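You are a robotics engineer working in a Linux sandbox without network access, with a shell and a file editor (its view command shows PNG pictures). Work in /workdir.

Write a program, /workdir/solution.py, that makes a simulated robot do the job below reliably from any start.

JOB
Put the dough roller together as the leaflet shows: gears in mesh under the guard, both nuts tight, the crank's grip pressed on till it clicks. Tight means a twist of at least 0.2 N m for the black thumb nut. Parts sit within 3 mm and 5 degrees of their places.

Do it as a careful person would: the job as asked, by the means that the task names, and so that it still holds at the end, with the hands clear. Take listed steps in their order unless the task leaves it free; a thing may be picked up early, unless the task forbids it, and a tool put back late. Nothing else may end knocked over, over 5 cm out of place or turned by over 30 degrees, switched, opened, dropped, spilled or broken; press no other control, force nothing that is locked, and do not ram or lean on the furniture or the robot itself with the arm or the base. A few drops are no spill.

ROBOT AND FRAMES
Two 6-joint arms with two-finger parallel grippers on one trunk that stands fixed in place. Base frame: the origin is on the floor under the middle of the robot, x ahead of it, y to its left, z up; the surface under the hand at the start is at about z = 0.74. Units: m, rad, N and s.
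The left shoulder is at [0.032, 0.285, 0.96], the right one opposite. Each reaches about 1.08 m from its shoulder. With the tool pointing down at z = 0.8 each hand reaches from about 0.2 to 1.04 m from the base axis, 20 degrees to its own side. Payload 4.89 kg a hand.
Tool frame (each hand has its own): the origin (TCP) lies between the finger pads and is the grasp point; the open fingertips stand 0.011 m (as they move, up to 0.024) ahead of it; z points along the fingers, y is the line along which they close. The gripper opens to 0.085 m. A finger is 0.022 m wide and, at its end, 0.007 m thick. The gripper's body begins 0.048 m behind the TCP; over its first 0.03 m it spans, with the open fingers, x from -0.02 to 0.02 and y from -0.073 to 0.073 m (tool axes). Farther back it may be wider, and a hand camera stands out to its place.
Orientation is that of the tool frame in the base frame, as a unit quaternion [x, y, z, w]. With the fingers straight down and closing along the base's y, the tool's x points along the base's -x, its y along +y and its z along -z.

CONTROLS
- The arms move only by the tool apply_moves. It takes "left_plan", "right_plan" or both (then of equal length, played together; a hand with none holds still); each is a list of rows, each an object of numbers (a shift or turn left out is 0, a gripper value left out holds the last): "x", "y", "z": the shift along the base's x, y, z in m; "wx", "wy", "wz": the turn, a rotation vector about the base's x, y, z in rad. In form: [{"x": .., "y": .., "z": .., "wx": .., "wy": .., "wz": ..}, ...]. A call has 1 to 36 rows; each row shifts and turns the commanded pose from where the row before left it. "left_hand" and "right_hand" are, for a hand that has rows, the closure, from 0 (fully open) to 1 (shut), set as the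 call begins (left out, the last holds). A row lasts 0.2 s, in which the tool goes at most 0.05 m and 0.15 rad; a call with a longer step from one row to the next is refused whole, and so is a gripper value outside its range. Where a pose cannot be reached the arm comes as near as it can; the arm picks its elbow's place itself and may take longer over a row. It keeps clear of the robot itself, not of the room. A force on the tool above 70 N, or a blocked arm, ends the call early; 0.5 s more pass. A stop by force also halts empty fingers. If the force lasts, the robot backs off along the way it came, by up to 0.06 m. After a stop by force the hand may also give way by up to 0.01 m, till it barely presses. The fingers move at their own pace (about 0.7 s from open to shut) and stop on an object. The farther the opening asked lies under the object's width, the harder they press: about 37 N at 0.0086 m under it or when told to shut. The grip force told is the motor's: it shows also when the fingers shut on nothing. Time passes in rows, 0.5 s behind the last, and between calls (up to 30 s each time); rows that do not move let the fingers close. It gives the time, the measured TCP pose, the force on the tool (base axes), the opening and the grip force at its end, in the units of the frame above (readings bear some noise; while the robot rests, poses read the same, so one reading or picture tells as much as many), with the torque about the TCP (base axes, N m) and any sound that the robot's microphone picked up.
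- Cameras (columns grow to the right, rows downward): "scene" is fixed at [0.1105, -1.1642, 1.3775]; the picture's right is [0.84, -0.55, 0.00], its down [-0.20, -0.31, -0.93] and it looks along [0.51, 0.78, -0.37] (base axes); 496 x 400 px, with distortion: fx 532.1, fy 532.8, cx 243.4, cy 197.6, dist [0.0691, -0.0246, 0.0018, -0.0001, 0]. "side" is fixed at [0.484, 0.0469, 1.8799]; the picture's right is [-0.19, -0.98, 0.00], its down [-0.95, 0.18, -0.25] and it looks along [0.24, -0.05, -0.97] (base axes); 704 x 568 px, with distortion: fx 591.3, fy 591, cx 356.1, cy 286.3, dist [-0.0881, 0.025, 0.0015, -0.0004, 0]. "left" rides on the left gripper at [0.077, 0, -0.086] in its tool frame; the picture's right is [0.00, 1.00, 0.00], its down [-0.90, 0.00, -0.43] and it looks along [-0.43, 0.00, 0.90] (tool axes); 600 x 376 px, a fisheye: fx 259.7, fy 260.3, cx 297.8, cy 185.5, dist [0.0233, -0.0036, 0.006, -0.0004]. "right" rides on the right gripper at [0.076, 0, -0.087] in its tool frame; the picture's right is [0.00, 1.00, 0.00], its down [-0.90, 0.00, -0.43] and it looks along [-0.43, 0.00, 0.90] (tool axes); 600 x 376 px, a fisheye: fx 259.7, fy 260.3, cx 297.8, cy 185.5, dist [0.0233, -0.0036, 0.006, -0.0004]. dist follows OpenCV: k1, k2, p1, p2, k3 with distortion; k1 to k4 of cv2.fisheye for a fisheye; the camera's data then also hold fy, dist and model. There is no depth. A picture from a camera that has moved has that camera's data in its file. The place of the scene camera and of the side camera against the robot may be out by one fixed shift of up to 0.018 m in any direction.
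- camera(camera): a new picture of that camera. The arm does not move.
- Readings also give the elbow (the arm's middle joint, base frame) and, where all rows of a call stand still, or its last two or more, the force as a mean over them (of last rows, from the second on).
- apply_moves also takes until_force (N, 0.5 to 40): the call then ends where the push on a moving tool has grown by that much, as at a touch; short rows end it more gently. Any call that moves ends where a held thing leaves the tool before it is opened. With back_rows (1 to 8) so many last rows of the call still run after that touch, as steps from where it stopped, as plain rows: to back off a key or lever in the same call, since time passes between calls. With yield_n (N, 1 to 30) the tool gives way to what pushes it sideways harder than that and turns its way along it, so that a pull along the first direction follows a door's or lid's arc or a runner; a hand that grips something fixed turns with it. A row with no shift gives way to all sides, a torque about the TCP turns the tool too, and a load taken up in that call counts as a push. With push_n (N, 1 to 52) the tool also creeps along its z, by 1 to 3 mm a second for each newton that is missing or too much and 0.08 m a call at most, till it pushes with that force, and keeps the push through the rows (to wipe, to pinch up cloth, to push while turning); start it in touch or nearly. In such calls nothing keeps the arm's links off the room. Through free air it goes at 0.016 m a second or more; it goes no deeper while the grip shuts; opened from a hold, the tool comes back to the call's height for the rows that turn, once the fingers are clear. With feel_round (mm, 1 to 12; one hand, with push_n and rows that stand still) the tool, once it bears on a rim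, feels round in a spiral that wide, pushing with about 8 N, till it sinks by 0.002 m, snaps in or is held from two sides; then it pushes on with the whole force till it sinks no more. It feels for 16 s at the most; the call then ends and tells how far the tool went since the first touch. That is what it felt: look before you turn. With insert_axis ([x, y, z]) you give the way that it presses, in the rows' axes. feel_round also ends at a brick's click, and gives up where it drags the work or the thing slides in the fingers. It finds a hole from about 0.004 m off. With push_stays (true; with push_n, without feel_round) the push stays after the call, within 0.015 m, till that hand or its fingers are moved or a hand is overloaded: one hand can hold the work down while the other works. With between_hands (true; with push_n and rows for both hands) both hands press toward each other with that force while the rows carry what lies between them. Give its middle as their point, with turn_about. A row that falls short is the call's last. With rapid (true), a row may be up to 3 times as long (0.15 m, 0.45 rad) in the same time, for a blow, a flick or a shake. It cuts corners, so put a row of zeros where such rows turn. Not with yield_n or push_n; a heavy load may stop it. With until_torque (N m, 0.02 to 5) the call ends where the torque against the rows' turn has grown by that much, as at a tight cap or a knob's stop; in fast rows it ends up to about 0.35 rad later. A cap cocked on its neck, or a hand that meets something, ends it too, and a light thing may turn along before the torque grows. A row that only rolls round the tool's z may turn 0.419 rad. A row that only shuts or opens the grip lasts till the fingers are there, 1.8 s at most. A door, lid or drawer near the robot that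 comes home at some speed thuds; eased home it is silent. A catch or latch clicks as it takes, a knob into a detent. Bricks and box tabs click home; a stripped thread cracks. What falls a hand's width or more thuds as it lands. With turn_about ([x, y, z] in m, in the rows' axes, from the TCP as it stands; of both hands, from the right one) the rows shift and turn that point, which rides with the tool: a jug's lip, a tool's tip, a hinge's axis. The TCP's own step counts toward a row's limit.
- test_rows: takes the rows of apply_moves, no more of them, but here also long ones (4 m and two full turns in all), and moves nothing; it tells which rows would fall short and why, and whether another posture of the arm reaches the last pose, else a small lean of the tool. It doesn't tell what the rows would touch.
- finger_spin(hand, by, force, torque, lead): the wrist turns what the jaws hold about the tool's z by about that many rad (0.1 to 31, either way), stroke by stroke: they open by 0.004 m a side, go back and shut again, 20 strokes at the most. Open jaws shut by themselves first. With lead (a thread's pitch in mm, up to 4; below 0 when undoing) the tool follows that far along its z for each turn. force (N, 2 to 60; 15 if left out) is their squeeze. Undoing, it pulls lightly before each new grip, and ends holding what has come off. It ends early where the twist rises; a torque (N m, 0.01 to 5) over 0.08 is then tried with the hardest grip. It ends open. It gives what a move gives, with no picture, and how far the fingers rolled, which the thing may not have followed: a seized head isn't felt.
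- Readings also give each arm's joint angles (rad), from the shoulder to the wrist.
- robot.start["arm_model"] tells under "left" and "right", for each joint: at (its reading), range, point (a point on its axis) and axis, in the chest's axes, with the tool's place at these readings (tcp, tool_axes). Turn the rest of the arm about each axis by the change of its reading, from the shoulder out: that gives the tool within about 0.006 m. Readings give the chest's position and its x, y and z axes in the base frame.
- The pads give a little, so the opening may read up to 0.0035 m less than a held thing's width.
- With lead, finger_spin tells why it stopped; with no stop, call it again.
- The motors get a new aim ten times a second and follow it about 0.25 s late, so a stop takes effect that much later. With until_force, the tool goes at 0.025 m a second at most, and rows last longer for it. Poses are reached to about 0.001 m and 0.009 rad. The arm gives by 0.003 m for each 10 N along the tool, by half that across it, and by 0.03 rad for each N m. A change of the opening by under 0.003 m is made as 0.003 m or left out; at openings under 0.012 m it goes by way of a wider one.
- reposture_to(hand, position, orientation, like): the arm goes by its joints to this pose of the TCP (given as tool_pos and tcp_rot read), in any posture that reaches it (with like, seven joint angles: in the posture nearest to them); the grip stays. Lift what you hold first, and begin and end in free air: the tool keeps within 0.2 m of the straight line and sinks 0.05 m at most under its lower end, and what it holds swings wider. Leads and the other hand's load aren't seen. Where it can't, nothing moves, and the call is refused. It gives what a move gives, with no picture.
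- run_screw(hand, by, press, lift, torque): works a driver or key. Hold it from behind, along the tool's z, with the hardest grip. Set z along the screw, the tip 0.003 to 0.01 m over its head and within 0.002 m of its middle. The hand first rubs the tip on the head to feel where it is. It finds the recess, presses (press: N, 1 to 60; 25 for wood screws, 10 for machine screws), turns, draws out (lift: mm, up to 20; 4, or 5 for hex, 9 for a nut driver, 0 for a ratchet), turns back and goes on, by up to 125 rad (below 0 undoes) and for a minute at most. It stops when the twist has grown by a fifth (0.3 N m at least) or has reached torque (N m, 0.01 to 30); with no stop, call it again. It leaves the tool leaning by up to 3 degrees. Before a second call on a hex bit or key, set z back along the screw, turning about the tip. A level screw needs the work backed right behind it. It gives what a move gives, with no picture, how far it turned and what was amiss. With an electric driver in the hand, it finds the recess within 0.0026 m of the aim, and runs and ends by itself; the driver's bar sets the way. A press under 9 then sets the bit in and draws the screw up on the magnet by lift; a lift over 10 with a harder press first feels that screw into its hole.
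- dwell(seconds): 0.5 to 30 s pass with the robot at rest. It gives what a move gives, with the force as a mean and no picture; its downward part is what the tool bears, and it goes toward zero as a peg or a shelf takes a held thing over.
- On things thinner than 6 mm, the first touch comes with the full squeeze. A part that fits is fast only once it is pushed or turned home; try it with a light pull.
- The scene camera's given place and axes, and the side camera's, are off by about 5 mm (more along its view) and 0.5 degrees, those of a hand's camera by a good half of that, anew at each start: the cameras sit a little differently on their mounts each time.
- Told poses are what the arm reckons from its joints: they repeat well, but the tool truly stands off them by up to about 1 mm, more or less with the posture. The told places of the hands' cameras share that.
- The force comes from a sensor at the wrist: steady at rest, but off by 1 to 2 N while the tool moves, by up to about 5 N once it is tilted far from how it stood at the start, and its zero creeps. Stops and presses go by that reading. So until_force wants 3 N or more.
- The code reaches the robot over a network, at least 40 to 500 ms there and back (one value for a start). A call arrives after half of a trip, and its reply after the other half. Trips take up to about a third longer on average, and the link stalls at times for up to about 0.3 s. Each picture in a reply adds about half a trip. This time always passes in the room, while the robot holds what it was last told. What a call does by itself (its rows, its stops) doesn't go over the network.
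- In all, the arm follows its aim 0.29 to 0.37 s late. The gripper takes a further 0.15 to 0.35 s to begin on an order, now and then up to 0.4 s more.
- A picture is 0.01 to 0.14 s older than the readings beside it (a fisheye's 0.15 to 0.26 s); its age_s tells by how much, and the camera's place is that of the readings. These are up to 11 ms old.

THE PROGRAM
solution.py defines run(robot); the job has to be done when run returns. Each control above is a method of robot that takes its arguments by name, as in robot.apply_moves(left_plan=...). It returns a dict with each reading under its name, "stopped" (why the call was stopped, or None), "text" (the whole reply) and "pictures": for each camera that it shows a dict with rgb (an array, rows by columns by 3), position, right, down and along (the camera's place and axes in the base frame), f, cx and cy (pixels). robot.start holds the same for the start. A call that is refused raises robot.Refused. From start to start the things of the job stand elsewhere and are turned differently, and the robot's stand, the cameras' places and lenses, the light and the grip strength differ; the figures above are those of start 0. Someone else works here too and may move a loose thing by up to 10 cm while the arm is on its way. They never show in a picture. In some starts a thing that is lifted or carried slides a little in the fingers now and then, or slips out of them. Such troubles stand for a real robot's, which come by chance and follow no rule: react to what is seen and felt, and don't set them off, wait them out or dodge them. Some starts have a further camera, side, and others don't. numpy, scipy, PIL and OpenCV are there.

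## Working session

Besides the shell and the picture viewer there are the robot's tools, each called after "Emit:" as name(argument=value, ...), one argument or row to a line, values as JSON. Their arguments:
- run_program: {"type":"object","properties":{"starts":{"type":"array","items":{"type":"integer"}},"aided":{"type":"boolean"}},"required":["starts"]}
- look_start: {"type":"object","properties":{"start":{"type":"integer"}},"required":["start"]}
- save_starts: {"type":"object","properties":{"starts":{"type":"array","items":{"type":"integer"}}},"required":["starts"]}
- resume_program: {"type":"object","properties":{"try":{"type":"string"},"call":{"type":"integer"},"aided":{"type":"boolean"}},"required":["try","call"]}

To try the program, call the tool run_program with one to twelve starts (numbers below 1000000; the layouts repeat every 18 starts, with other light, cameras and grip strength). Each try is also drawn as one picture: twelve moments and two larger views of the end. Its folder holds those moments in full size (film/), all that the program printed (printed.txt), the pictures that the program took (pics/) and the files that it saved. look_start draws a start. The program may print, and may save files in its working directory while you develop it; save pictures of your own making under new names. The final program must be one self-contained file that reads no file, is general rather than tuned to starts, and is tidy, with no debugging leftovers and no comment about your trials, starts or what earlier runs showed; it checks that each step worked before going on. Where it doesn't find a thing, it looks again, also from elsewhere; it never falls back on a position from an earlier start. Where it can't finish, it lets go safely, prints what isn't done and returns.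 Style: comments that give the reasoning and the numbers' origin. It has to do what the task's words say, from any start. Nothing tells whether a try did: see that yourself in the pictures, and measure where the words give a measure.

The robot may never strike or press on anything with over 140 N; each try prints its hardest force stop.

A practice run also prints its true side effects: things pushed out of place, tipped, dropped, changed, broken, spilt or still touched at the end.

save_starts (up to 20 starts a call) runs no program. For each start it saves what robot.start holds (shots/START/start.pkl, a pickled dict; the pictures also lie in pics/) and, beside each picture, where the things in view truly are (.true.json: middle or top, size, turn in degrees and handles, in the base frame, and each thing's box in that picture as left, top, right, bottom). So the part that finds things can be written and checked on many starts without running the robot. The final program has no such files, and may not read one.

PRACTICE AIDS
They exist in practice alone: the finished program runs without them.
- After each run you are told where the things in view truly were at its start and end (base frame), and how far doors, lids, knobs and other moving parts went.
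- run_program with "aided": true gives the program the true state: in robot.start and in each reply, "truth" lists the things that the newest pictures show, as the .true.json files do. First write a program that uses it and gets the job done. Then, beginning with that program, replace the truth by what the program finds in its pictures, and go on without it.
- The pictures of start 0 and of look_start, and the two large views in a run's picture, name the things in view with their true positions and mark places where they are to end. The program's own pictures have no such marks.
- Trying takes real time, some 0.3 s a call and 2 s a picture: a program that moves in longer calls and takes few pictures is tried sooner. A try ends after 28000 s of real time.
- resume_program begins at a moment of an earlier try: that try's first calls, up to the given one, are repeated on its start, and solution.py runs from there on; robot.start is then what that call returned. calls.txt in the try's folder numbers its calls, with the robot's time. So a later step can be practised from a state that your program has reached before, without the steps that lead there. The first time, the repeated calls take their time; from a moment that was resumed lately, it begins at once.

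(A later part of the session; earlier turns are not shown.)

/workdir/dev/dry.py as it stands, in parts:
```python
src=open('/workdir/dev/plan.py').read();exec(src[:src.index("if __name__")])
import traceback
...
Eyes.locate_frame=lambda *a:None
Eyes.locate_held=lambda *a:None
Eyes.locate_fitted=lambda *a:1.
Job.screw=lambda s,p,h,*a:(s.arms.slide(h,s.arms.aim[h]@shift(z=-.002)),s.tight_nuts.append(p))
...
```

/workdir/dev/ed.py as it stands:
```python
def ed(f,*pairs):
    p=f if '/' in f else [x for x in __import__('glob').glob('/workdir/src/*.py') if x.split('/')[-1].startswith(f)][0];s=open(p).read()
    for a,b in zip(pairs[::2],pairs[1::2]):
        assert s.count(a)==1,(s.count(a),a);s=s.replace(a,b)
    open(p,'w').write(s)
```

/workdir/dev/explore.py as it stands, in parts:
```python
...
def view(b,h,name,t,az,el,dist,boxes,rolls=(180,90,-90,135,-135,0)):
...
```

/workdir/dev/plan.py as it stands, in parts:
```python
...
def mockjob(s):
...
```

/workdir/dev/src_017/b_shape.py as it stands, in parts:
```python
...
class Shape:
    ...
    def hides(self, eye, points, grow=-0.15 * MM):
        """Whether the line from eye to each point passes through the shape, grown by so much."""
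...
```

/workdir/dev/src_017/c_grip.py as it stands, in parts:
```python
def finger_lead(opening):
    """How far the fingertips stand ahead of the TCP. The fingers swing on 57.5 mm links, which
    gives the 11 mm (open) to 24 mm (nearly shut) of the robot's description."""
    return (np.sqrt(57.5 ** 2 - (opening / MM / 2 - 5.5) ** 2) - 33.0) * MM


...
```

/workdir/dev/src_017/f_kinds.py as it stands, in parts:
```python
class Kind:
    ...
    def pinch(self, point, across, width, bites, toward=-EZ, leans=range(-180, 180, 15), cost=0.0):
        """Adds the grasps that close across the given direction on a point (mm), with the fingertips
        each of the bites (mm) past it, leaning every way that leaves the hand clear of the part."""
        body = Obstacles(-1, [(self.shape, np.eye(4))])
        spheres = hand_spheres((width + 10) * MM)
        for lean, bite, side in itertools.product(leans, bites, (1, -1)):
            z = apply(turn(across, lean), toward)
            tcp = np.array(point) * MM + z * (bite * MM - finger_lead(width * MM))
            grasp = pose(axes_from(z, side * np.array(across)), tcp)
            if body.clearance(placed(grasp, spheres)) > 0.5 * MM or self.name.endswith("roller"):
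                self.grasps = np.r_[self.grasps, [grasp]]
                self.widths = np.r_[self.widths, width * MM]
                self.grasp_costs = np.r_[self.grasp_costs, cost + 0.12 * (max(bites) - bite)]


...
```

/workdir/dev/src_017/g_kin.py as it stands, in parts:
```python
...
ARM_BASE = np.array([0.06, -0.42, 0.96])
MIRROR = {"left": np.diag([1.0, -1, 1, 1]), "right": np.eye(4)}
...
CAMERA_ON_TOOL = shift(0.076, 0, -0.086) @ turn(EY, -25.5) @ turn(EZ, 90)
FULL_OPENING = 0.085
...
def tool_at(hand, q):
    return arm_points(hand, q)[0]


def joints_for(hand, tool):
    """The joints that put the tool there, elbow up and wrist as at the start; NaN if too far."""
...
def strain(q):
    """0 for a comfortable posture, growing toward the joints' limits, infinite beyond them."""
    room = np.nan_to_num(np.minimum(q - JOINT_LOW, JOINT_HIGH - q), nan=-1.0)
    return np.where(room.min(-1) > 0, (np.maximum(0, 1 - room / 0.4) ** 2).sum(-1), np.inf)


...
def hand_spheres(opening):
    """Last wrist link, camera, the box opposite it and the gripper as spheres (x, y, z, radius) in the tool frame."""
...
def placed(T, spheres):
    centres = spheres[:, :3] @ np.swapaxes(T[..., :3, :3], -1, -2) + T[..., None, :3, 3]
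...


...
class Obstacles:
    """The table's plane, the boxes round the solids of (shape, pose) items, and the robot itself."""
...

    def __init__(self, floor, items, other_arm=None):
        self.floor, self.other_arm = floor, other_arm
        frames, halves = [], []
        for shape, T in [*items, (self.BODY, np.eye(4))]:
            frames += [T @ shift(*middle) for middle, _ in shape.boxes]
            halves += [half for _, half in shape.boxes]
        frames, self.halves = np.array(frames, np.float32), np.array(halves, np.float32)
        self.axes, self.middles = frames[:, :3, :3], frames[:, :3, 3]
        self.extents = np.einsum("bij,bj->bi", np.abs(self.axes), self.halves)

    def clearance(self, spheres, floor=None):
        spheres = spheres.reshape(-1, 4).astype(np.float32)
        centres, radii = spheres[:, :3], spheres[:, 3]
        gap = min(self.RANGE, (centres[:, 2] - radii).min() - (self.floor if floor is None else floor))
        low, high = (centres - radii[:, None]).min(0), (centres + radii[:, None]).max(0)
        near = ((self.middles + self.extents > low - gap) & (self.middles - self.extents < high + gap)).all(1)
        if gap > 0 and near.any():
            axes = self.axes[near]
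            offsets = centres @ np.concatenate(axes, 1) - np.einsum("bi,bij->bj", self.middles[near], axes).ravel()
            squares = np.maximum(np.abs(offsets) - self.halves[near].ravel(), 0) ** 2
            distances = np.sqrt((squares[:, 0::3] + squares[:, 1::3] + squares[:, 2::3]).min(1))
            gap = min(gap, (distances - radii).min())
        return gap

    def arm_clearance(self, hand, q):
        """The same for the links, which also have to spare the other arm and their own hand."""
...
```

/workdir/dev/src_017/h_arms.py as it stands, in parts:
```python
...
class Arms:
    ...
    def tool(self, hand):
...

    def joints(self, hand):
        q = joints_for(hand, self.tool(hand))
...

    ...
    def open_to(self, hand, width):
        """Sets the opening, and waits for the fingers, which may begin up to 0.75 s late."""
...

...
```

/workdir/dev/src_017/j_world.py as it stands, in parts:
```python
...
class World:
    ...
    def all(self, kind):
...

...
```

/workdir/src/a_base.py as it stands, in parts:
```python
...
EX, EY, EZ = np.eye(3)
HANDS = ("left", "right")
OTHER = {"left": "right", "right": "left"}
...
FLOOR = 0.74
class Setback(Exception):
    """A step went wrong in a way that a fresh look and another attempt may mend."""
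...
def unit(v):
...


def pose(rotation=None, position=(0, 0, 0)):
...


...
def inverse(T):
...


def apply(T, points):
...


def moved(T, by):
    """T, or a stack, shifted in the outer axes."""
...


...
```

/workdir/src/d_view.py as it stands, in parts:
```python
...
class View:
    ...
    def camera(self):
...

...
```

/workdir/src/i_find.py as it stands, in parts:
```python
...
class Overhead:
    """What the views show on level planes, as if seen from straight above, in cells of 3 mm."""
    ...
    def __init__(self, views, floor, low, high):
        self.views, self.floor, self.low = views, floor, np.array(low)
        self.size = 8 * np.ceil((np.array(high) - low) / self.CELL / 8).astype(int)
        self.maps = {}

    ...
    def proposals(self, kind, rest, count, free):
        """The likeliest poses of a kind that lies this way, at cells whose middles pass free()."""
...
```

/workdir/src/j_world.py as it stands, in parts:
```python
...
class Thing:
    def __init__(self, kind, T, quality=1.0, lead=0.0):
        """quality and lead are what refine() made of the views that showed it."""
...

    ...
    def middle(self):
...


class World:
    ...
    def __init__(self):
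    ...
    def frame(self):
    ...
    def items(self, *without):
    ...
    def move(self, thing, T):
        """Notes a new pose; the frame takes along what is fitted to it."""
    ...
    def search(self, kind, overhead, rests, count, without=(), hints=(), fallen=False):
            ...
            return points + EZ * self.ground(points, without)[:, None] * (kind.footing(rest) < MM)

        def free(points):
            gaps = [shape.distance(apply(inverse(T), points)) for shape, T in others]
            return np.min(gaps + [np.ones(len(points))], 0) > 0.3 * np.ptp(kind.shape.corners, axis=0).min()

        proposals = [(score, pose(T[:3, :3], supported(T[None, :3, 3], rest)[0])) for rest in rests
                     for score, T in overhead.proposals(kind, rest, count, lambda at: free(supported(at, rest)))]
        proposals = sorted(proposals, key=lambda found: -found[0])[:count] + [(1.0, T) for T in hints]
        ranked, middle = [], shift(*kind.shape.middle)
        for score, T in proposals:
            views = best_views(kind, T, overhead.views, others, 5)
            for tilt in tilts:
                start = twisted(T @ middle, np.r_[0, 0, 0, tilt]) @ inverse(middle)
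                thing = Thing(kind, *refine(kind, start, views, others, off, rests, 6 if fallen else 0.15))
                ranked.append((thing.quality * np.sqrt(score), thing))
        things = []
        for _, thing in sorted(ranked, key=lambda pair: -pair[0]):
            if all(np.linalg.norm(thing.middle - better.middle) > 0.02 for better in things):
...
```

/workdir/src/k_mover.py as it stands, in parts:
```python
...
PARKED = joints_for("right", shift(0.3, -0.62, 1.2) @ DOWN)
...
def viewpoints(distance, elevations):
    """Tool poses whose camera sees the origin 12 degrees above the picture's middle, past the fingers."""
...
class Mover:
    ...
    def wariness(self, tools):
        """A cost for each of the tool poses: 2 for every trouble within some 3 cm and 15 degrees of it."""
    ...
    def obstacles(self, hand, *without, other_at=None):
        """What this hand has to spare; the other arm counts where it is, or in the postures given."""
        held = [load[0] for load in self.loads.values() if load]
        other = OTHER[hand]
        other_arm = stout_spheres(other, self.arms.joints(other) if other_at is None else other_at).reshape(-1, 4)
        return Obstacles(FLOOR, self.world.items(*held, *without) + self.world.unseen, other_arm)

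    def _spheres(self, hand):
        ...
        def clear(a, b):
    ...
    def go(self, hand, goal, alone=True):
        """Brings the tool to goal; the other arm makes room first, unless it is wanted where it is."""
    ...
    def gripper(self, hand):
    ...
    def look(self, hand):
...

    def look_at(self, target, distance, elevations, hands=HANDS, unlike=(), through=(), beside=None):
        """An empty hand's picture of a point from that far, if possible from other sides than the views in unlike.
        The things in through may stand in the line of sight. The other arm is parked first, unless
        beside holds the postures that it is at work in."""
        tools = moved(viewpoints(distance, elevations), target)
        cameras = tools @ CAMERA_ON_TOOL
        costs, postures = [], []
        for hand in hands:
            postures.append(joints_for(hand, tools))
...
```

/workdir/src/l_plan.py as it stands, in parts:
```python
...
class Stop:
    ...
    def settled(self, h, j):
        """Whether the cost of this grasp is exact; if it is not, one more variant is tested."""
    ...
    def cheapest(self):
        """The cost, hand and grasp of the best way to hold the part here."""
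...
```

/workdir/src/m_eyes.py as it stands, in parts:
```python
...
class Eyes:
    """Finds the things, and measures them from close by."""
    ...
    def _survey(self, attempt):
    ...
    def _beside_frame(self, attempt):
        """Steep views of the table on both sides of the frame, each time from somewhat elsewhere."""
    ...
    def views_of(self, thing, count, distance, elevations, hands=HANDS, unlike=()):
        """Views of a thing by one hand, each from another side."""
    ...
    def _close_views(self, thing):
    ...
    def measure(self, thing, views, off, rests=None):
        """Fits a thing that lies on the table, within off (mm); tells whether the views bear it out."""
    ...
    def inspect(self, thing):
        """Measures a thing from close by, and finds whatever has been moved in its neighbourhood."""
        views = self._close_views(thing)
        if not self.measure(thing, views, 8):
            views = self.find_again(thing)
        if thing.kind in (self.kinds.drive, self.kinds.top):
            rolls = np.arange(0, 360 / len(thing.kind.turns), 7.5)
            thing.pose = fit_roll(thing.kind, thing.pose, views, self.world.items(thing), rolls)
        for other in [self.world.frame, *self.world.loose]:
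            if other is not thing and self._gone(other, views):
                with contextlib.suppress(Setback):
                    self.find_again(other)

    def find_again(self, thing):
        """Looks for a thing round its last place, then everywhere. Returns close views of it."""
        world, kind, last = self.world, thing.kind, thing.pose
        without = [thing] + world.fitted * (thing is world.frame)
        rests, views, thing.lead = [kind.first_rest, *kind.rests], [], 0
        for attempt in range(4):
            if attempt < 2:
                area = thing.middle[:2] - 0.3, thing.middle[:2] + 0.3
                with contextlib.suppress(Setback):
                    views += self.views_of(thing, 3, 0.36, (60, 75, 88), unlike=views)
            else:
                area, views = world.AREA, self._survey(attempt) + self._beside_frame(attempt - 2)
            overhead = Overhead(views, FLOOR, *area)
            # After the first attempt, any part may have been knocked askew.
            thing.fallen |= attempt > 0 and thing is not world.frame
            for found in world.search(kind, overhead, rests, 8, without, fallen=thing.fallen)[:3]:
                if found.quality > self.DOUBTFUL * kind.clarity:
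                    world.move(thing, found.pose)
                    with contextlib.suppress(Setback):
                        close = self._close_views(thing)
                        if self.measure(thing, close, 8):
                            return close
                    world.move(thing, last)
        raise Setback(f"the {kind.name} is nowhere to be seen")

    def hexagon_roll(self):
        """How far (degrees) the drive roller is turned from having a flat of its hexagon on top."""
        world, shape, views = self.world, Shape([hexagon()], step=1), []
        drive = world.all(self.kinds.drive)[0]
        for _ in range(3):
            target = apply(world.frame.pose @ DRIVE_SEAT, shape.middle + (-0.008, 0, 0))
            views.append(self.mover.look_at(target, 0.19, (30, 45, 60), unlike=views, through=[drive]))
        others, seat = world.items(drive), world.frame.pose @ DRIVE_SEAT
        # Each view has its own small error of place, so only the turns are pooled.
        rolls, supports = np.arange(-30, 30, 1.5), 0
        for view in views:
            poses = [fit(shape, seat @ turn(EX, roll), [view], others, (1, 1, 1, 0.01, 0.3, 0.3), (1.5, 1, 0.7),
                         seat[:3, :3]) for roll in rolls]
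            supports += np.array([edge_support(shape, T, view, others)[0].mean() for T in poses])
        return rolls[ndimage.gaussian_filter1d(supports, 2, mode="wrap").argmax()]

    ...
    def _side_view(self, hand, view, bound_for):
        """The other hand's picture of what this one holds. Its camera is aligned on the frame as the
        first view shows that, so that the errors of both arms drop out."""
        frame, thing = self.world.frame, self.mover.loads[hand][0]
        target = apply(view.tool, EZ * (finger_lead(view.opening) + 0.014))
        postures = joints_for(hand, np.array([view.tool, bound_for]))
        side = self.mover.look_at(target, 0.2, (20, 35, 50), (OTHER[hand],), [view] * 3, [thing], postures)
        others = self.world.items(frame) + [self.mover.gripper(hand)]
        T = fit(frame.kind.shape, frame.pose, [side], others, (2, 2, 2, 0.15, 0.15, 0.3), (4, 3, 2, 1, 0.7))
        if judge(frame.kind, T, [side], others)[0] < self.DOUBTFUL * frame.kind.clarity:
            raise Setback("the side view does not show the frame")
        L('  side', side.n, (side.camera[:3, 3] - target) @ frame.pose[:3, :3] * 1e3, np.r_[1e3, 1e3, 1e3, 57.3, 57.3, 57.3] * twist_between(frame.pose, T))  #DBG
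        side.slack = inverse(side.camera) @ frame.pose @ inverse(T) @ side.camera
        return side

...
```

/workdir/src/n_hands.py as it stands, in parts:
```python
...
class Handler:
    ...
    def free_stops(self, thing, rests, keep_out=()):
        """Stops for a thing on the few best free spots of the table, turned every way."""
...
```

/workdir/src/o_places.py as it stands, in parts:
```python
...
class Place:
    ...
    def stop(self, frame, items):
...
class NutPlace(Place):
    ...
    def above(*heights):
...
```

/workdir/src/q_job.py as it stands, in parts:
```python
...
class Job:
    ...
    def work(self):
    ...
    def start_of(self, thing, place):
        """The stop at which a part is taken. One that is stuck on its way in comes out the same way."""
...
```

```bash
cd /workdir && cat > dev/e1.py <<'E'
import sys; sys.path.insert(0,'/workdir/dev')
from ed import ed
ed('m_','''        views = self._close_views(thing)
        if not self.measure(thing, views, 8):
''','''        views = [] if thing.fallen else self._close_views(thing)
        if thing.fallen or not self.measure(thing, views, 8):
''')
s=open('/workdir/src/m_eyes.py').read()
a=s.index('    def find_again(');b=s.index('    def hexagon_roll(')
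s=s[:a]+'''    def find_again(self, thing):
        """Looks for a thing round its last place, then everywhere. Returns close views of it."""
        world, kind, last = self.world, thing.kind, thing.pose
        without, views, thing.lead = [thing] + world.fitted * (thing is world.frame), [], 0

        def search(views, reach):
            area = (thing.middle[:2] - reach, thing.middle[:2] + reach) if reach else world.AREA
            found = world.search(kind, Overhead(views, FLOOR, *area), [kind.first_rest, *kind.rests], 8, without,
                                 [thing.pose], thing.fallen)
            return [other.pose for other in found if other.quality > self.DOUBTFUL * kind.clarity]

        for attempt in range(4):
            if attempt < 2:
                with contextlib.suppress(Setback):
                    views += self.views_of(thing, 3, 0.36, (60, 75, 88), unlike=views)
            else:
                views = self._survey(attempt) + self._beside_frame(attempt - 2)
            # If the first search was in vain, the part may have been knocked askew.
            thing.fallen |= attempt > 0 and thing is not world.frame
            for T in search(views, 0.3 * (attempt < 2))[:3]:
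                world.move(thing, T)
                with contextlib.suppress(Setback):
                    close = self._close_views(thing)
                    if thing.fallen:
                        # Only from close by does it show which of its sides a small part has come to lie on.
                        thing.pose = (search(close + views, kind.shape.radius + 0.05) + [T])[0]
                    if self.measure(thing, close, 8):
                        return close
                world.move(thing, last)
        raise Setback(f"the {kind.name} is nowhere to be seen")

'''+s[b:]
open('/workdir/src/m_eyes.py','w').write(s)
ed('j_','''        proposals = sorted(proposals, key=lambda found: -found[0])[:count] + [(1.0, T) for T in hints]
''','''        proposals = sorted(proposals, key=lambda found: -found[0])[:count]
        proposals += [(proposals[0][0] if proposals else 1.0, T) for T in hints]
''')
ed('/workdir/dev/dry.py','''Eyes.locate_held=lambda *a:None
''','''def lh(s,hand,view,bound_for=None,twice=False):
    if twice or (bound_for is not None and os.environ.get('ALL') and not getattr(s,'was',0) is s.mover.loads[hand][0]):
        s.was=s.mover.loads[hand][0];target=apply(view.tool,EZ*(finger_lead(view.opening)+.014))
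        try:
            side=s.mover.look_at(target,0.2,(20,35,50),(OTHER[hand],),[view]*3,[s.was],joints_for(hand,np.array([view.tool,bound_for])))
            a,b=side.camera[:3,3]-target,view.camera[:3,3]-target;LOG[-1]+=f'(s{np.degrees(np.arccos(unit(a)@unit(b))):.0f},{np.linalg.norm(a)*100:.0f})'
        except Setback as e: LOG[-1]+=f'(NOSIDE {str(e)[:12]})'
Eyes.locate_held=lh
import os
''')
E
python3 dev/e1.py && (ALL=1 python3 dev/dry.py 0 1 2 3 4 5 6 7 8 > dev/dry_a.txt 2>&1 & ALL=1 python3 dev/dry.py 9 10 11 12 13 14 15 16 17 > dev/dry_b.txt 2>&1; wait; cat dev/dry_a.txt dev/dry_b.txt)
```

```text
Traceback (most recent call last):
  File "/workdir/dev/dry.py", line 49, in <module>
    try: J.work()
         ~~~~~~^^
  File "q_job", line 39, in work
    Handler.release=rel
            ^^^^^^^^^^^
  File "q_job", line 61, in persist
  File "p_site", line 127, in arrange
  File "p_site", line 109, in choose
  File "p_site", line 65, in _work_cost
  File "l_plan", line 77, in cheapest
ValueError: attempt to get argmin of an empty sequence
Traceback (most recent call last):
  File "/workdir/dev/dry.py", line 49, in <module>
    try: J.work()
         ~~~~~~^^
  File "q_job", line 39, in work
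    Handler.release=rel
            ^^^^^^^^^^^
  File "q_job", line 61, in persist
  File "p_site", line 127, in arrange
  File "p_site", line 109, in choose
  File "p_site", line 65, in _work_cost
  File "l_plan", line 77, in cheapest
ValueError: attempt to get argmin of an empty sequence
```

```bash
cd /workdir && cat > dev/e1.py <<'E'
import sys; sys.path.insert(0,'/workdir/dev')
from ed import ed
ed('g_','''    def __init__(self, floor, items, other_arm=None):
        self.floor, self.other_arm = floor, other_arm
        frames, halves = [], []
        for shape, T in [*items, (self.BODY, np.eye(4))]:
''','''    def __init__(self, items, other_arm=None, room=True):
        """With room false, the items are all that there is."""
        self.floor, self.other_arm = FLOOR if room else -np.inf, other_arm
        frames, halves = [], []
        for shape, T in items + [(self.BODY, np.eye(4))] * room:
''','def clearance(self, spheres, floor=None):','def clearance(self, spheres):','(self.floor if floor is None else floor)','self.floor')
ed('f_','Obstacles(-1, [(self.shape, np.eye(4))])','Obstacles([(self.shape, np.eye(4))], room=False)')
ed('k_','Obstacles(FLOOR, self','Obstacles(self')
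ed('l_','Obstacles(FLOOR, self','Obstacles(self')
ed('p_','Obstacles(FLOOR, self','Obstacles(self')
E
python3 dev/e1.py && (ALL=1 python3 dev/dry.py 0 1 2 3 4 5 6 7 8 > dev/dry_a.txt 2>&1 & ALL=1 python3 dev/dry.py 9 10 11 12 13 14 15 16 17 > dev/dry_b.txt 2>&1; wait; cat dev/dry_a.txt dev/dry_b.txt)
```

```text
0 256 103 793s cpu21 fra:l10 fra:r20 rol:l8(s92,26)>8 blo:r0(s74,26)>0 blo:l0(s97,26)>0 rol:l8(s92,26)>8 kee:r0(s74,26)>0 kee:r15(s116,20)>15 gua:r0(s84,26)>0 pla:r0(s43,26)>0 nut:l0(s98,26)>0 nut:l0(s98,26)>0 tab:r0(s74,26)>0 tab:r0(s73,32)>0 cra:l30(s111,26)(NOSIDE no camera ca)>60 FAIL no hand can bring the crank grip to its place do fill
1 278 108 810s cpu19 rol:l8(s101,26)>8 blo:r0(s72,26)>0 blo:r30(s131,20)>30 rol:l8(s96,26)>8 kee:r0(s72,26)>0 kee:r15(s116,20)>15 gua:r0(s83,26)>0 pla:r0(s84,26)>0 nut:l0(s44,26)>0 nut:l0(s97,26)>0 tab:r0(s72,26)>0 tab:r0(s74,32)>0 cra:l45(s104,26)(s84,26)>45 gri:l11(s83,38)(s83,38)>15 push:l0
2 325 119 951s cpu20 rol:l8(s101,26)>8 blo:r0(s75,26)>0 blo:r15(s98,26)>15 rol:l8(s101,26)>8 kee:r0(s75,26)>0 kee:r15(s42,20)>15 gua:r15(s61,26)>15 pla:r0(s99,26)>0 nut:l0(s46,26)>0 nut:l0(s46,26)>0 tab:r0(s75,26)>0 tab:l30>30 tab:l0(s75,26)>0 cra:l0>0 cra:r30(s60,26)(NOSIDE no camera ca)>60 gri:l4>4 gri:r11(s84,38)(s84,38)>15 push:r0
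3 175 65 539s cpu19 fra:l10 fra:r0 rol:r8(s38,32)>8 blo:l0(s80,26)>0 blo:l0(s80,26)>0 rol:r8(s38,32)>8 kee:l0(s80,26)>0 kee:l0(s80,26)>0 gua:l0(s86,32)>0 pla:l0(s39,26)>0 nut:r45 FAIL there is no free way for the arm do fill set_down go route
4 330 119 983s cpu20 rol:l8(s100,26)>8 blo:l0(s67,26)>0 blo:l0(s67,26)>0 rol:l8(s100,26)>8 kee:l0(s67,26)>0 kee:r0>0 kee:l0(s67,26)>0 gua:l0(s81,26)>0 pla:l0(s48,26)>0 nut:l0(s49,26)>0 nut:l0(s49,26)>0 tab:r15(s85,32)>15 tab:r0>0 tab:l0(s79,32)>0 cra:l0>0 cra:r30(s65,26)(NOSIDE no camera ca)>60 gri:r11(s96,44)(s96,44)>21 push:l15
5 314 118 904s cpu20 fra:l0 fra:r10 rol:l17(s103,26)>17 blo:l0(s101,26)>0 blo:r0(s63,26)>0 rol:l8(s77,26)>8 kee:r0(s79,26)>0 kee:r15(s114,20)>15 gua:r30>60 gua:r0(s79,26)>0 pla:r0(s81,26)>0 nut:l0(s92,26)>0 nut:l0(s92,26)>0 tab:r0(s79,26)>0 tab:r0(s82,32)>0 cra:l45(s113,26)(s95,26)>45 gri:l4(s97,32)(s97,32)>30 push:l0
6 306 113 899s cpu19 fra:l10 fra:r0 rol:l8(s90,26)>8 blo:r0(s96,26)>0 blo:l15(s81,32)>15 rol:l8(s90,26)>8 kee:r0(s96,26)>0 kee:r0(s96,26)>0 gua:r15(s109,26)>15 pla:r0(s54,26)>0 nut:l0(s99,26)>0 nut:l0(s99,26)>0 tab:l15(s108,26)>15 tab:r15(s92,26)>15 cra:l30(s121,26)(NOSIDE no camera ca)>60 gri:l11(s84,38)(s84,38)>15 push:l0
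7 300 112 907s cpu22 rol:l8(s100,26)>8 blo:l0(s99,26)>0 blo:r0(s71,26)>0 rol:l8(s100,26)>8 kee:l0(s99,26)>0 kee:l15(s74,26)>15 gua:l0(s83,26)>0 pla:r30(s122,20)>30 nut:l0(s46,26)>0 nut:l0(s46,26)>0 tab:l15(s98,26)>15 tab:r0(s89,26)>0 cra:l0>0 cra:l45(s49,26)(s72,26)>45 gri:l4(s96,32)(s96,32)>30 push:l0
8 303 112 917s cpu22 rol:l8(s95,26)>8 blo:l0(s73,26)>0 blo:r0(s101,26)>0 rol:l8(s95,26)>8 kee:r0(s98,26)>0 kee:r0(s98,26)>0 gua:l0(s84,26)>0 pla:r0(s84,32)>0 nut:l0(s93,26)>0 nut:l15>15 nut:l0(s93,26)>0 tab:l0(s73,26)>0 tab:r0(s73,26)>0 cra:l45(s48,26)(s71,26)>45 gri:l4(s7,44)(s7,38)>30 push:r0
9 303 111 880s cpu21 rol:l8(s102,26)>8 blo:l0(s77,26)>0 blo:r15(s61,20)>15 rol:l8(s102,26)>8 kee:r15(s92,26)>15 kee:r15(s69,26)>15 gua:r15(s64,26)>15 pla:r0n(s102,26)>0 nut:l0(s42,26)>0 nut:l0(s47,26)>0 tab:r0(s69,26)>0 tab:r0(s77,26)>0 cra:r30(s69,26)(NOSIDE no camera ca)>60 gri:l4>4 gri:r11(s84,38)(s84,38)>15 push:r0
10 302 113 878s cpu18 fra:l10 fra:r0 rol:l8(s83,26)>8 blo:r0(s77,26)>0 blo:l0(s99,26)>0 rol:l8(s83,26)>8 kee:r0(s77,26)>0 kee:r0(s99,26)>0 gua:r0(s82,26)>0 pla:l0(s96,26)>0 nut:l0(s96,26)>0 nut:l0(s96,26)>0 tab:l15(s81,32)>15 tab:r0(s90,26)>0 cra:l30(s69,26)(NOSIDE no camera ca)>60 gri:l11(s92,44)(s92,44)>15 push:l0
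11 296 111 899s cpu17 rol:l8(s77,26)>8 blo:r0(s71,26)>0 blo:r15(s94,26)>15 rol:l8(s50,26)>8 kee:r0(s71,26)>0 kee:r15(s94,26)>15 gua:r0(s83,26)>0 pla:r15(s113,20)>15 nut:r0(s46,26)>0 nut:l0(s99,26)>0 tab:r0(s75,32)>0 tab:r15(s94,26)>15 cra:r0>0 cra:l30(s112,26)(NOSIDE no camera ca)>60 gri:l11(s84,38)(s84,38)>15 push:l0
12 341 121 1001s cpu19 fra:l20 fra:r20 rol:l8(s101,26)>8 blo:l0(s97,26)>0 blo:r0(s75,26)>0 rol:l8(s101,26)>8 kee:l0(s97,26)>0 kee:r15(s116,20)>15 gua:r30>60 gua:l0(s85,26)>0 pla:r0(s99,26)>0 nut:l0(s45,26)>0 nut:l0(s43,26)>0 tab:r15(s78,32)>15 tab:r30(s109,26)>30 cra:l0>0 cra:r30(s112,26)(NOSIDE no camera ca)>60 gri:l4(s72,32)(s72,32)>30 push:l0
13 322 116 958s cpu20 fra:l10 fra:r0 rol:l8(s75,26)>8 blo:l0(s77,26)>0 blo:r0(s99,26)>0 rol:l8(s75,26)>8 kee:r0(s69,26)>0 kee:r15>15 kee:l15(s82,20)>15 gua:r0(s82,26)>0 pla:r0(s41,26)>0 nut:l0(s99,26)>0 nut:l0(s99,26)>0 tab:r0(s77,26)>0 tab:r15(s91,26)>15 cra:l30(s122,26)(NOSIDE no camera ca)>60 gri:l11(s85,38)(NOSIDE no camera ca)>15 push:l0
14 291 111 855s cpu18 rol:l8(s82,26)>8 blo:r0(s76,26)>0 blo:r15(s69,26)>15 rol:l8(s41,26)>8 kee:r0(s76,26)>0 kee:r15(s80,26)>15 gua:r0(s85,26)>0 pla:r0(s45,26)>0 nut:l0>0 nut:r0(s43,26)>0 nut:l0(s96,26)>0 tab:r0(s76,32)>0 tab:r0(s76,26)>0 cra:l30(s70,26)(NOSIDE no camera ca)>60 gri:l11(s84,38)(s84,38)>15 push:l0
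15 288 111 851s cpu18 rol:l0(s44,26)>0 blo:r0(s74,26)>0 blo:l0(s73,26)>0 rol:l15(s44,26)>0 kee:r0(s74,26)>0 kee:r15(s97,26)>15 gua:r0(s84,26)>0 pla:r0(s44,26)>0 nut:r0(s44,26)>0 nut:l0(s97,26)>0 tab:r0(s73,32)>0 tab:r0(s74,26)>0 cra:l0>0 cra:l30(s58,26)(NOSIDE no camera ca)>60 gri:l11(s95,44)(s95,44)>15 push:l0
16 279 107 814s cpu20 rol:l8(s78,26)>8 blo:r0(s71,26)>0 blo:r0(s71,26)>0 rol:l8(s92,26)>8 kee:r0(s71,26)>0 kee:r15(s94,26)>15 gua:r0(s83,26)>0 pla:r45n(s68,20)>45 nut:l0(s98,26)>0 nut:l0(s98,26)>0 tab:r0(s75,26)>0 tab:r0(s71,26)>0 cra:l30(s112,26)(NOSIDE no camera ca)>60 gri:l18n(s70,32)(s70,32)>33 push:l0
17 248 96 739s cpu25 rol:l8(s92,26)>8 blo:l0(s42,26)>0 blo:r0(s101,26)>0 rol:l8(s92,26)>8 kee:r15(s86,26)>15 kee:r0(s99,26)>0 gua:r0(s77,26)>0 pla:r0(s91,26)>0 nut:l0(s99,26)>0 nut:l15>15 nut:l0(s95,26)>0 tab:l0(s69,26)>0 tab:r0>0 tab:l0(NOSIDE no camera ca)>0 FAIL no hand can bring the crank to its place do fill
```

```bash
cd /workdir && cat > dev/e1.py <<'E'
import sys; sys.path.insert(0,'/workdir/dev')
from ed import ed
s=open('/workdir/src/k_mover.py').read()
a=s.index('    def look_at(')
s=s[:a]+'''    def look_at(self, points, distance, elevations, hands=HANDS, unlike=(), through=(), beside=None):
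        """An empty hand's picture of one or more points from that far, if possible from other sides than the
        views in unlike. The things in through may stand in the line of sight. The other arm is parked
        first, unless beside holds the postures that it is at work in."""
        points = np.reshape(points, (-1, 3))
        target, lowest = points.mean(0), FLOOR + self.TRAVEL_HEIGHT * (1 if beside is None else 0.5)
        tools = moved(viewpoints(distance, elevations), target)
        cameras = tools @ CAMERA_ON_TOOL
        costs, postures = [], []
        for hand in hands:
            postures.append(joints_for(hand, tools))
            cost = strain(postures[-1]) + 0.15 * np.nan_to_num(np.abs(postures[-1] - self.arms.joints(hand))).sum(1)
            cost += 5 * np.linalg.norm(apply(MIRROR[hand], ARM_BASE) - target)
            for view in unlike:
                same_side = unit(cameras[:, :3, 3] - target) @ unit(view.camera[:3, 3] - target)
                same_roll = cameras[:, :3, 0] @ view.camera[:3, 0]
                cost += 3 * np.exp(4 * (same_side - 1)) + 1.5 * np.exp(1.5 * (same_roll - 1))
            costs.append(cost + 1.5 * (1 + tools[:, 2, 2]) + self.wariness(tools))
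        blockers = self.world.items(*through) + ([] if beside is None else [self.gripper(OTHER[hands[0]])])
        obstacles = [self.obstacles(hand, other_at=PARKED if beside is None else beside) for hand in hands]

        def shown(eye):
            """The share of the points that show from there. A single point has to do so by a margin."""
            return 1 - np.mean(np.any([np.zeros(len(points))] + [
                shape.hides(apply(inverse(T), eye), apply(inverse(T), points), 0.005 if len(points) == 1 else 0.001)
                for shape, T in blockers], 0))

        for k, n in zip(*np.unravel_index(np.argsort(costs, axis=None), np.shape(costs))):
            if not np.isfinite(costs[k][n]):
                break
            hand, spheres = hands[k], placed(tools[n], hand_spheres(FULL_OPENING))
            if (spheres[:, 2].min() > lowest
                    and min(obstacles[k].clearance(spheres), obstacles[k].arm_clearance(hand, postures[k][n])) > 0.03
                    and shown(cameras[n, :3, 3]) > 0.4):
                self.go(hand, tools[n], alone=beside is None)
                self.arms.open_to(hand, FULL_OPENING)
                return self.look(hand)
        if distance < 0.5:
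            return self.look_at(points, distance + 0.06, elevations, hands, unlike, through, beside)
        if beside is None and through is not self.world.things:
            # Something that lies deep between others shows at least in part from right above.
            return self.look_at(points, 0.26, (70, 85), HANDS, unlike, self.world.things)
        raise Setback("no camera can be brought to look there")
'''
open('/workdir/src/k_mover.py','w').write(s)
ed('m_','''        target = apply(view.tool, EZ * (finger_lead(view.opening) + 0.014))
        postures = joints_for(hand, np.array([view.tool, bound_for]))
        side = self.mover.look_at(target, 0.2, (20, 35, 50), (OTHER[hand],), [view] * 3, [thing], postures)
''','''        points, postures = apply(thing.pose, thing.kind.spheres[:, :3]), joints_for(hand, np.array([view.tool, bound_for]))
        side = self.mover.look_at(points, 0.2, (20, 35, 50), (OTHER[hand],), [view] * 3, [thing], postures)
        if unit(side.camera[:3, 3] - thing.middle) @ unit(view.camera[:3, 3] - thing.middle) > 0.85:
            raise Setback("the side view is too like the first")
''','(side.camera[:3, 3] - target) @','(side.camera[:3, 3] - thing.middle) @')
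ed('/workdir/dev/dry.py','target=apply(view.tool,EZ*(finger_lead(view.opening)+.014))','pts=apply(s.was.pose,s.was.kind.spheres[:,:3]);target=pts.mean(0)','look_at(target,','look_at(pts,')
E
python3 dev/e1.py; cat > dev/t1.py <<'E'
import sys;sys.argv=sys.argv[:1]
exec(open('/workdir/dev/dry.py').read().split("if __name__=='__main__':\n  for s")[0])
for s in (3,0,17):
    r,J=mockjob(s);LOG.clear()
    try: J.work()
    except Setback as e:
        print(s,e,*LOG[-3:]);W=J.world;F=W.frame.pose;print(' frame',F[:3,3],np.degrees(np.arctan2(F[1,0],F[0,0])))
        pickle.dump([(t.kind.name,t.pose,t.seat) for t in W.things],open(f'dev/st{s}.pkl','wb'))
        for t in W.loose+W.all(J.kinds.leaflet)+W.all(J.kinds.rack)+W.all(J.kinds.board): print('  ',t.kind.name,t.middle,np.degrees(np.arctan2(t.pose[1,0],t.pose[0,0])).round())
        for h in HANDS:
            if J.mover.loads[h]:
                q=J.arms.joints(h);ob=J.mover.obstacles(h);print(h,q,ob.clearance(placed(tool_at(h,q),J.mover._spheres(h))),ob.arm_clearance(h,q),J.arms.tool(h))
        pl=next(p for p in J.places if not p.filled);th=pl.thing
        if s!=3:
            st=J.start_of(th,pl);go=pl.stop(F,W.items(th));print('start',st.cheapest(),'goal',go.cheapest())
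            for nm,x in (('start',st),('goal',go)):
                for h in (0,1):
                    for j in range(len(th.kind.grasps)):
                        while np.isfinite(x.best[h,j]) and not x.settled(h,j): pass
                print(nm,[np.nonzero(np.isfinite(x.best[h]))[0] for h in (0,1)])
            ws=J.handler.free_stops(th,th.kind.rests);print(len(ws),{tuple(w.pose[:2,3].round(1)) for w in ws})
E
python3 dev/t1.py
```

```text
3 there is no free way for the arm gua:l0>0 pla:l0>0 nut:r45
 frame [0.79 0.03 0.74] 75.99999999999999
   thumb nut [ 0.79 -0.39  0.75] 79.0
   thumb nut [ 0.98 -0.12  0.75] 103.0
   crank [ 0.64 -0.09  0.76] 93.0
   crank grip [ 0.94 -0.41  0.75] -40.0
   dough table [0.57 0.09 0.8 ] -123.0
   dough table [0.63 0.5  0.8 ] -154.0
   leaflet [ 0.46 -0.24  0.87] 177.0
   rollers' rack [ 0.79 -0.22  0.75] 99.0
   plate's board [0.8  0.36 0.75] 90.0
right [-0.41  0.79  1.49  2.07  0.81 -1.87] 0.043000042 0.06 [[-0.13 -0.98  0.13  0.78]
 [-0.69  0.19  0.69 -0.41]
 [-0.71  0.   -0.71  0.81]
 [ 0.    0.    0.    1.  ]]
0 no hand can bring the crank grip to its place tab:r0>0 tab:r0>0 cra:l30(s102,26)>60
 frame [0.74 0.01 0.74] -31.0
   crank grip [0.62 0.11 0.75] -17.0
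   leaflet [1.08 0.23 0.87] -4.0
   rollers' rack [0.81 0.28 0.75] -92.0
   plate's board [ 0.71 -0.4   0.75] -95.0
start (np.float32(inf), np.int64(0), np.int64(0)) goal (np.float32(0.6022225), np.int64(0), np.int64(47))
start [array([], dtype=int64), array([], dtype=int64)]
goal [array([ 37,  39,  41,  42,  43,  44,  45,  46,  47,  48,  49,  50,  51,  52,  53,  54,  55,  56,  57,  58,  59,  60,  85,  90,  91,  92,  93,  94,  95,  96,  97,  98,
        99, 100, 101, 102, 103, 104, 105, 106, 107, 108, 110, 112]), array([ 37,  39,  41,  43,  45,  47, 102, 104, 106, 108, 110, 112])]
56 {(np.float64(0.6), np.float64(-0.3)), (np.float64(0.6), np.float64(0.2)), (np.float64(0.7), np.float64(-0.2)), (np.float64(0.6), np.float64(-0.2)), (np.float64(0.7), np.float64(-0.1)), (np.float64(0.6), np.float64(-0.1))}
17 no hand can bring the crank to its place tab:l0>0 tab:r0>0 tab:l0>0
 frame [0.54 0.08 0.74] -173.0
   crank [0.32 0.35 0.76] 69.0
   crank grip [0.38 0.33 0.75] -114.0
   leaflet [0.84 0.35 0.87] 0.0
   rollers' rack [0.54 0.35 0.75] -74.0
   plate's board [ 0.46 -0.31  0.75] -90.0
start (np.float32(2.3458803), np.int64(0), np.int64(50)) goal (np.float32(1.1455734), np.int64(0), np.int64(6))
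start [array([  8,   9,  10,  11,  16,  17,  18,  19,  48,  49,  50,  51,  56,  57,  58,  59,  64,  66, 108, 109, 110, 111, 112, 113, 114, 115, 116, 117, 118, 119, 120, 122]), array([], dtype=int64)]
goal [array([0, 2, 4, 6]), array([], dtype=int64)]
144 {(np.float64(0.8), np.float64(-0.1)), (np.float64(0.3), np.float64(-0.0)), (np.float64(0.8), np.float64(-0.0)), (np.float64(0.7), np.float64(-0.3)), (np.float64(0.6), np.float64(-0.3)), (np.float64(0.7), np.float64(-0.2)), (np.float64(0.6), np.float64(-0.2)), (np.float64(0.3), np.float64(-0.2)), (np.float64(0.3), np.float64(-0.1))}
```

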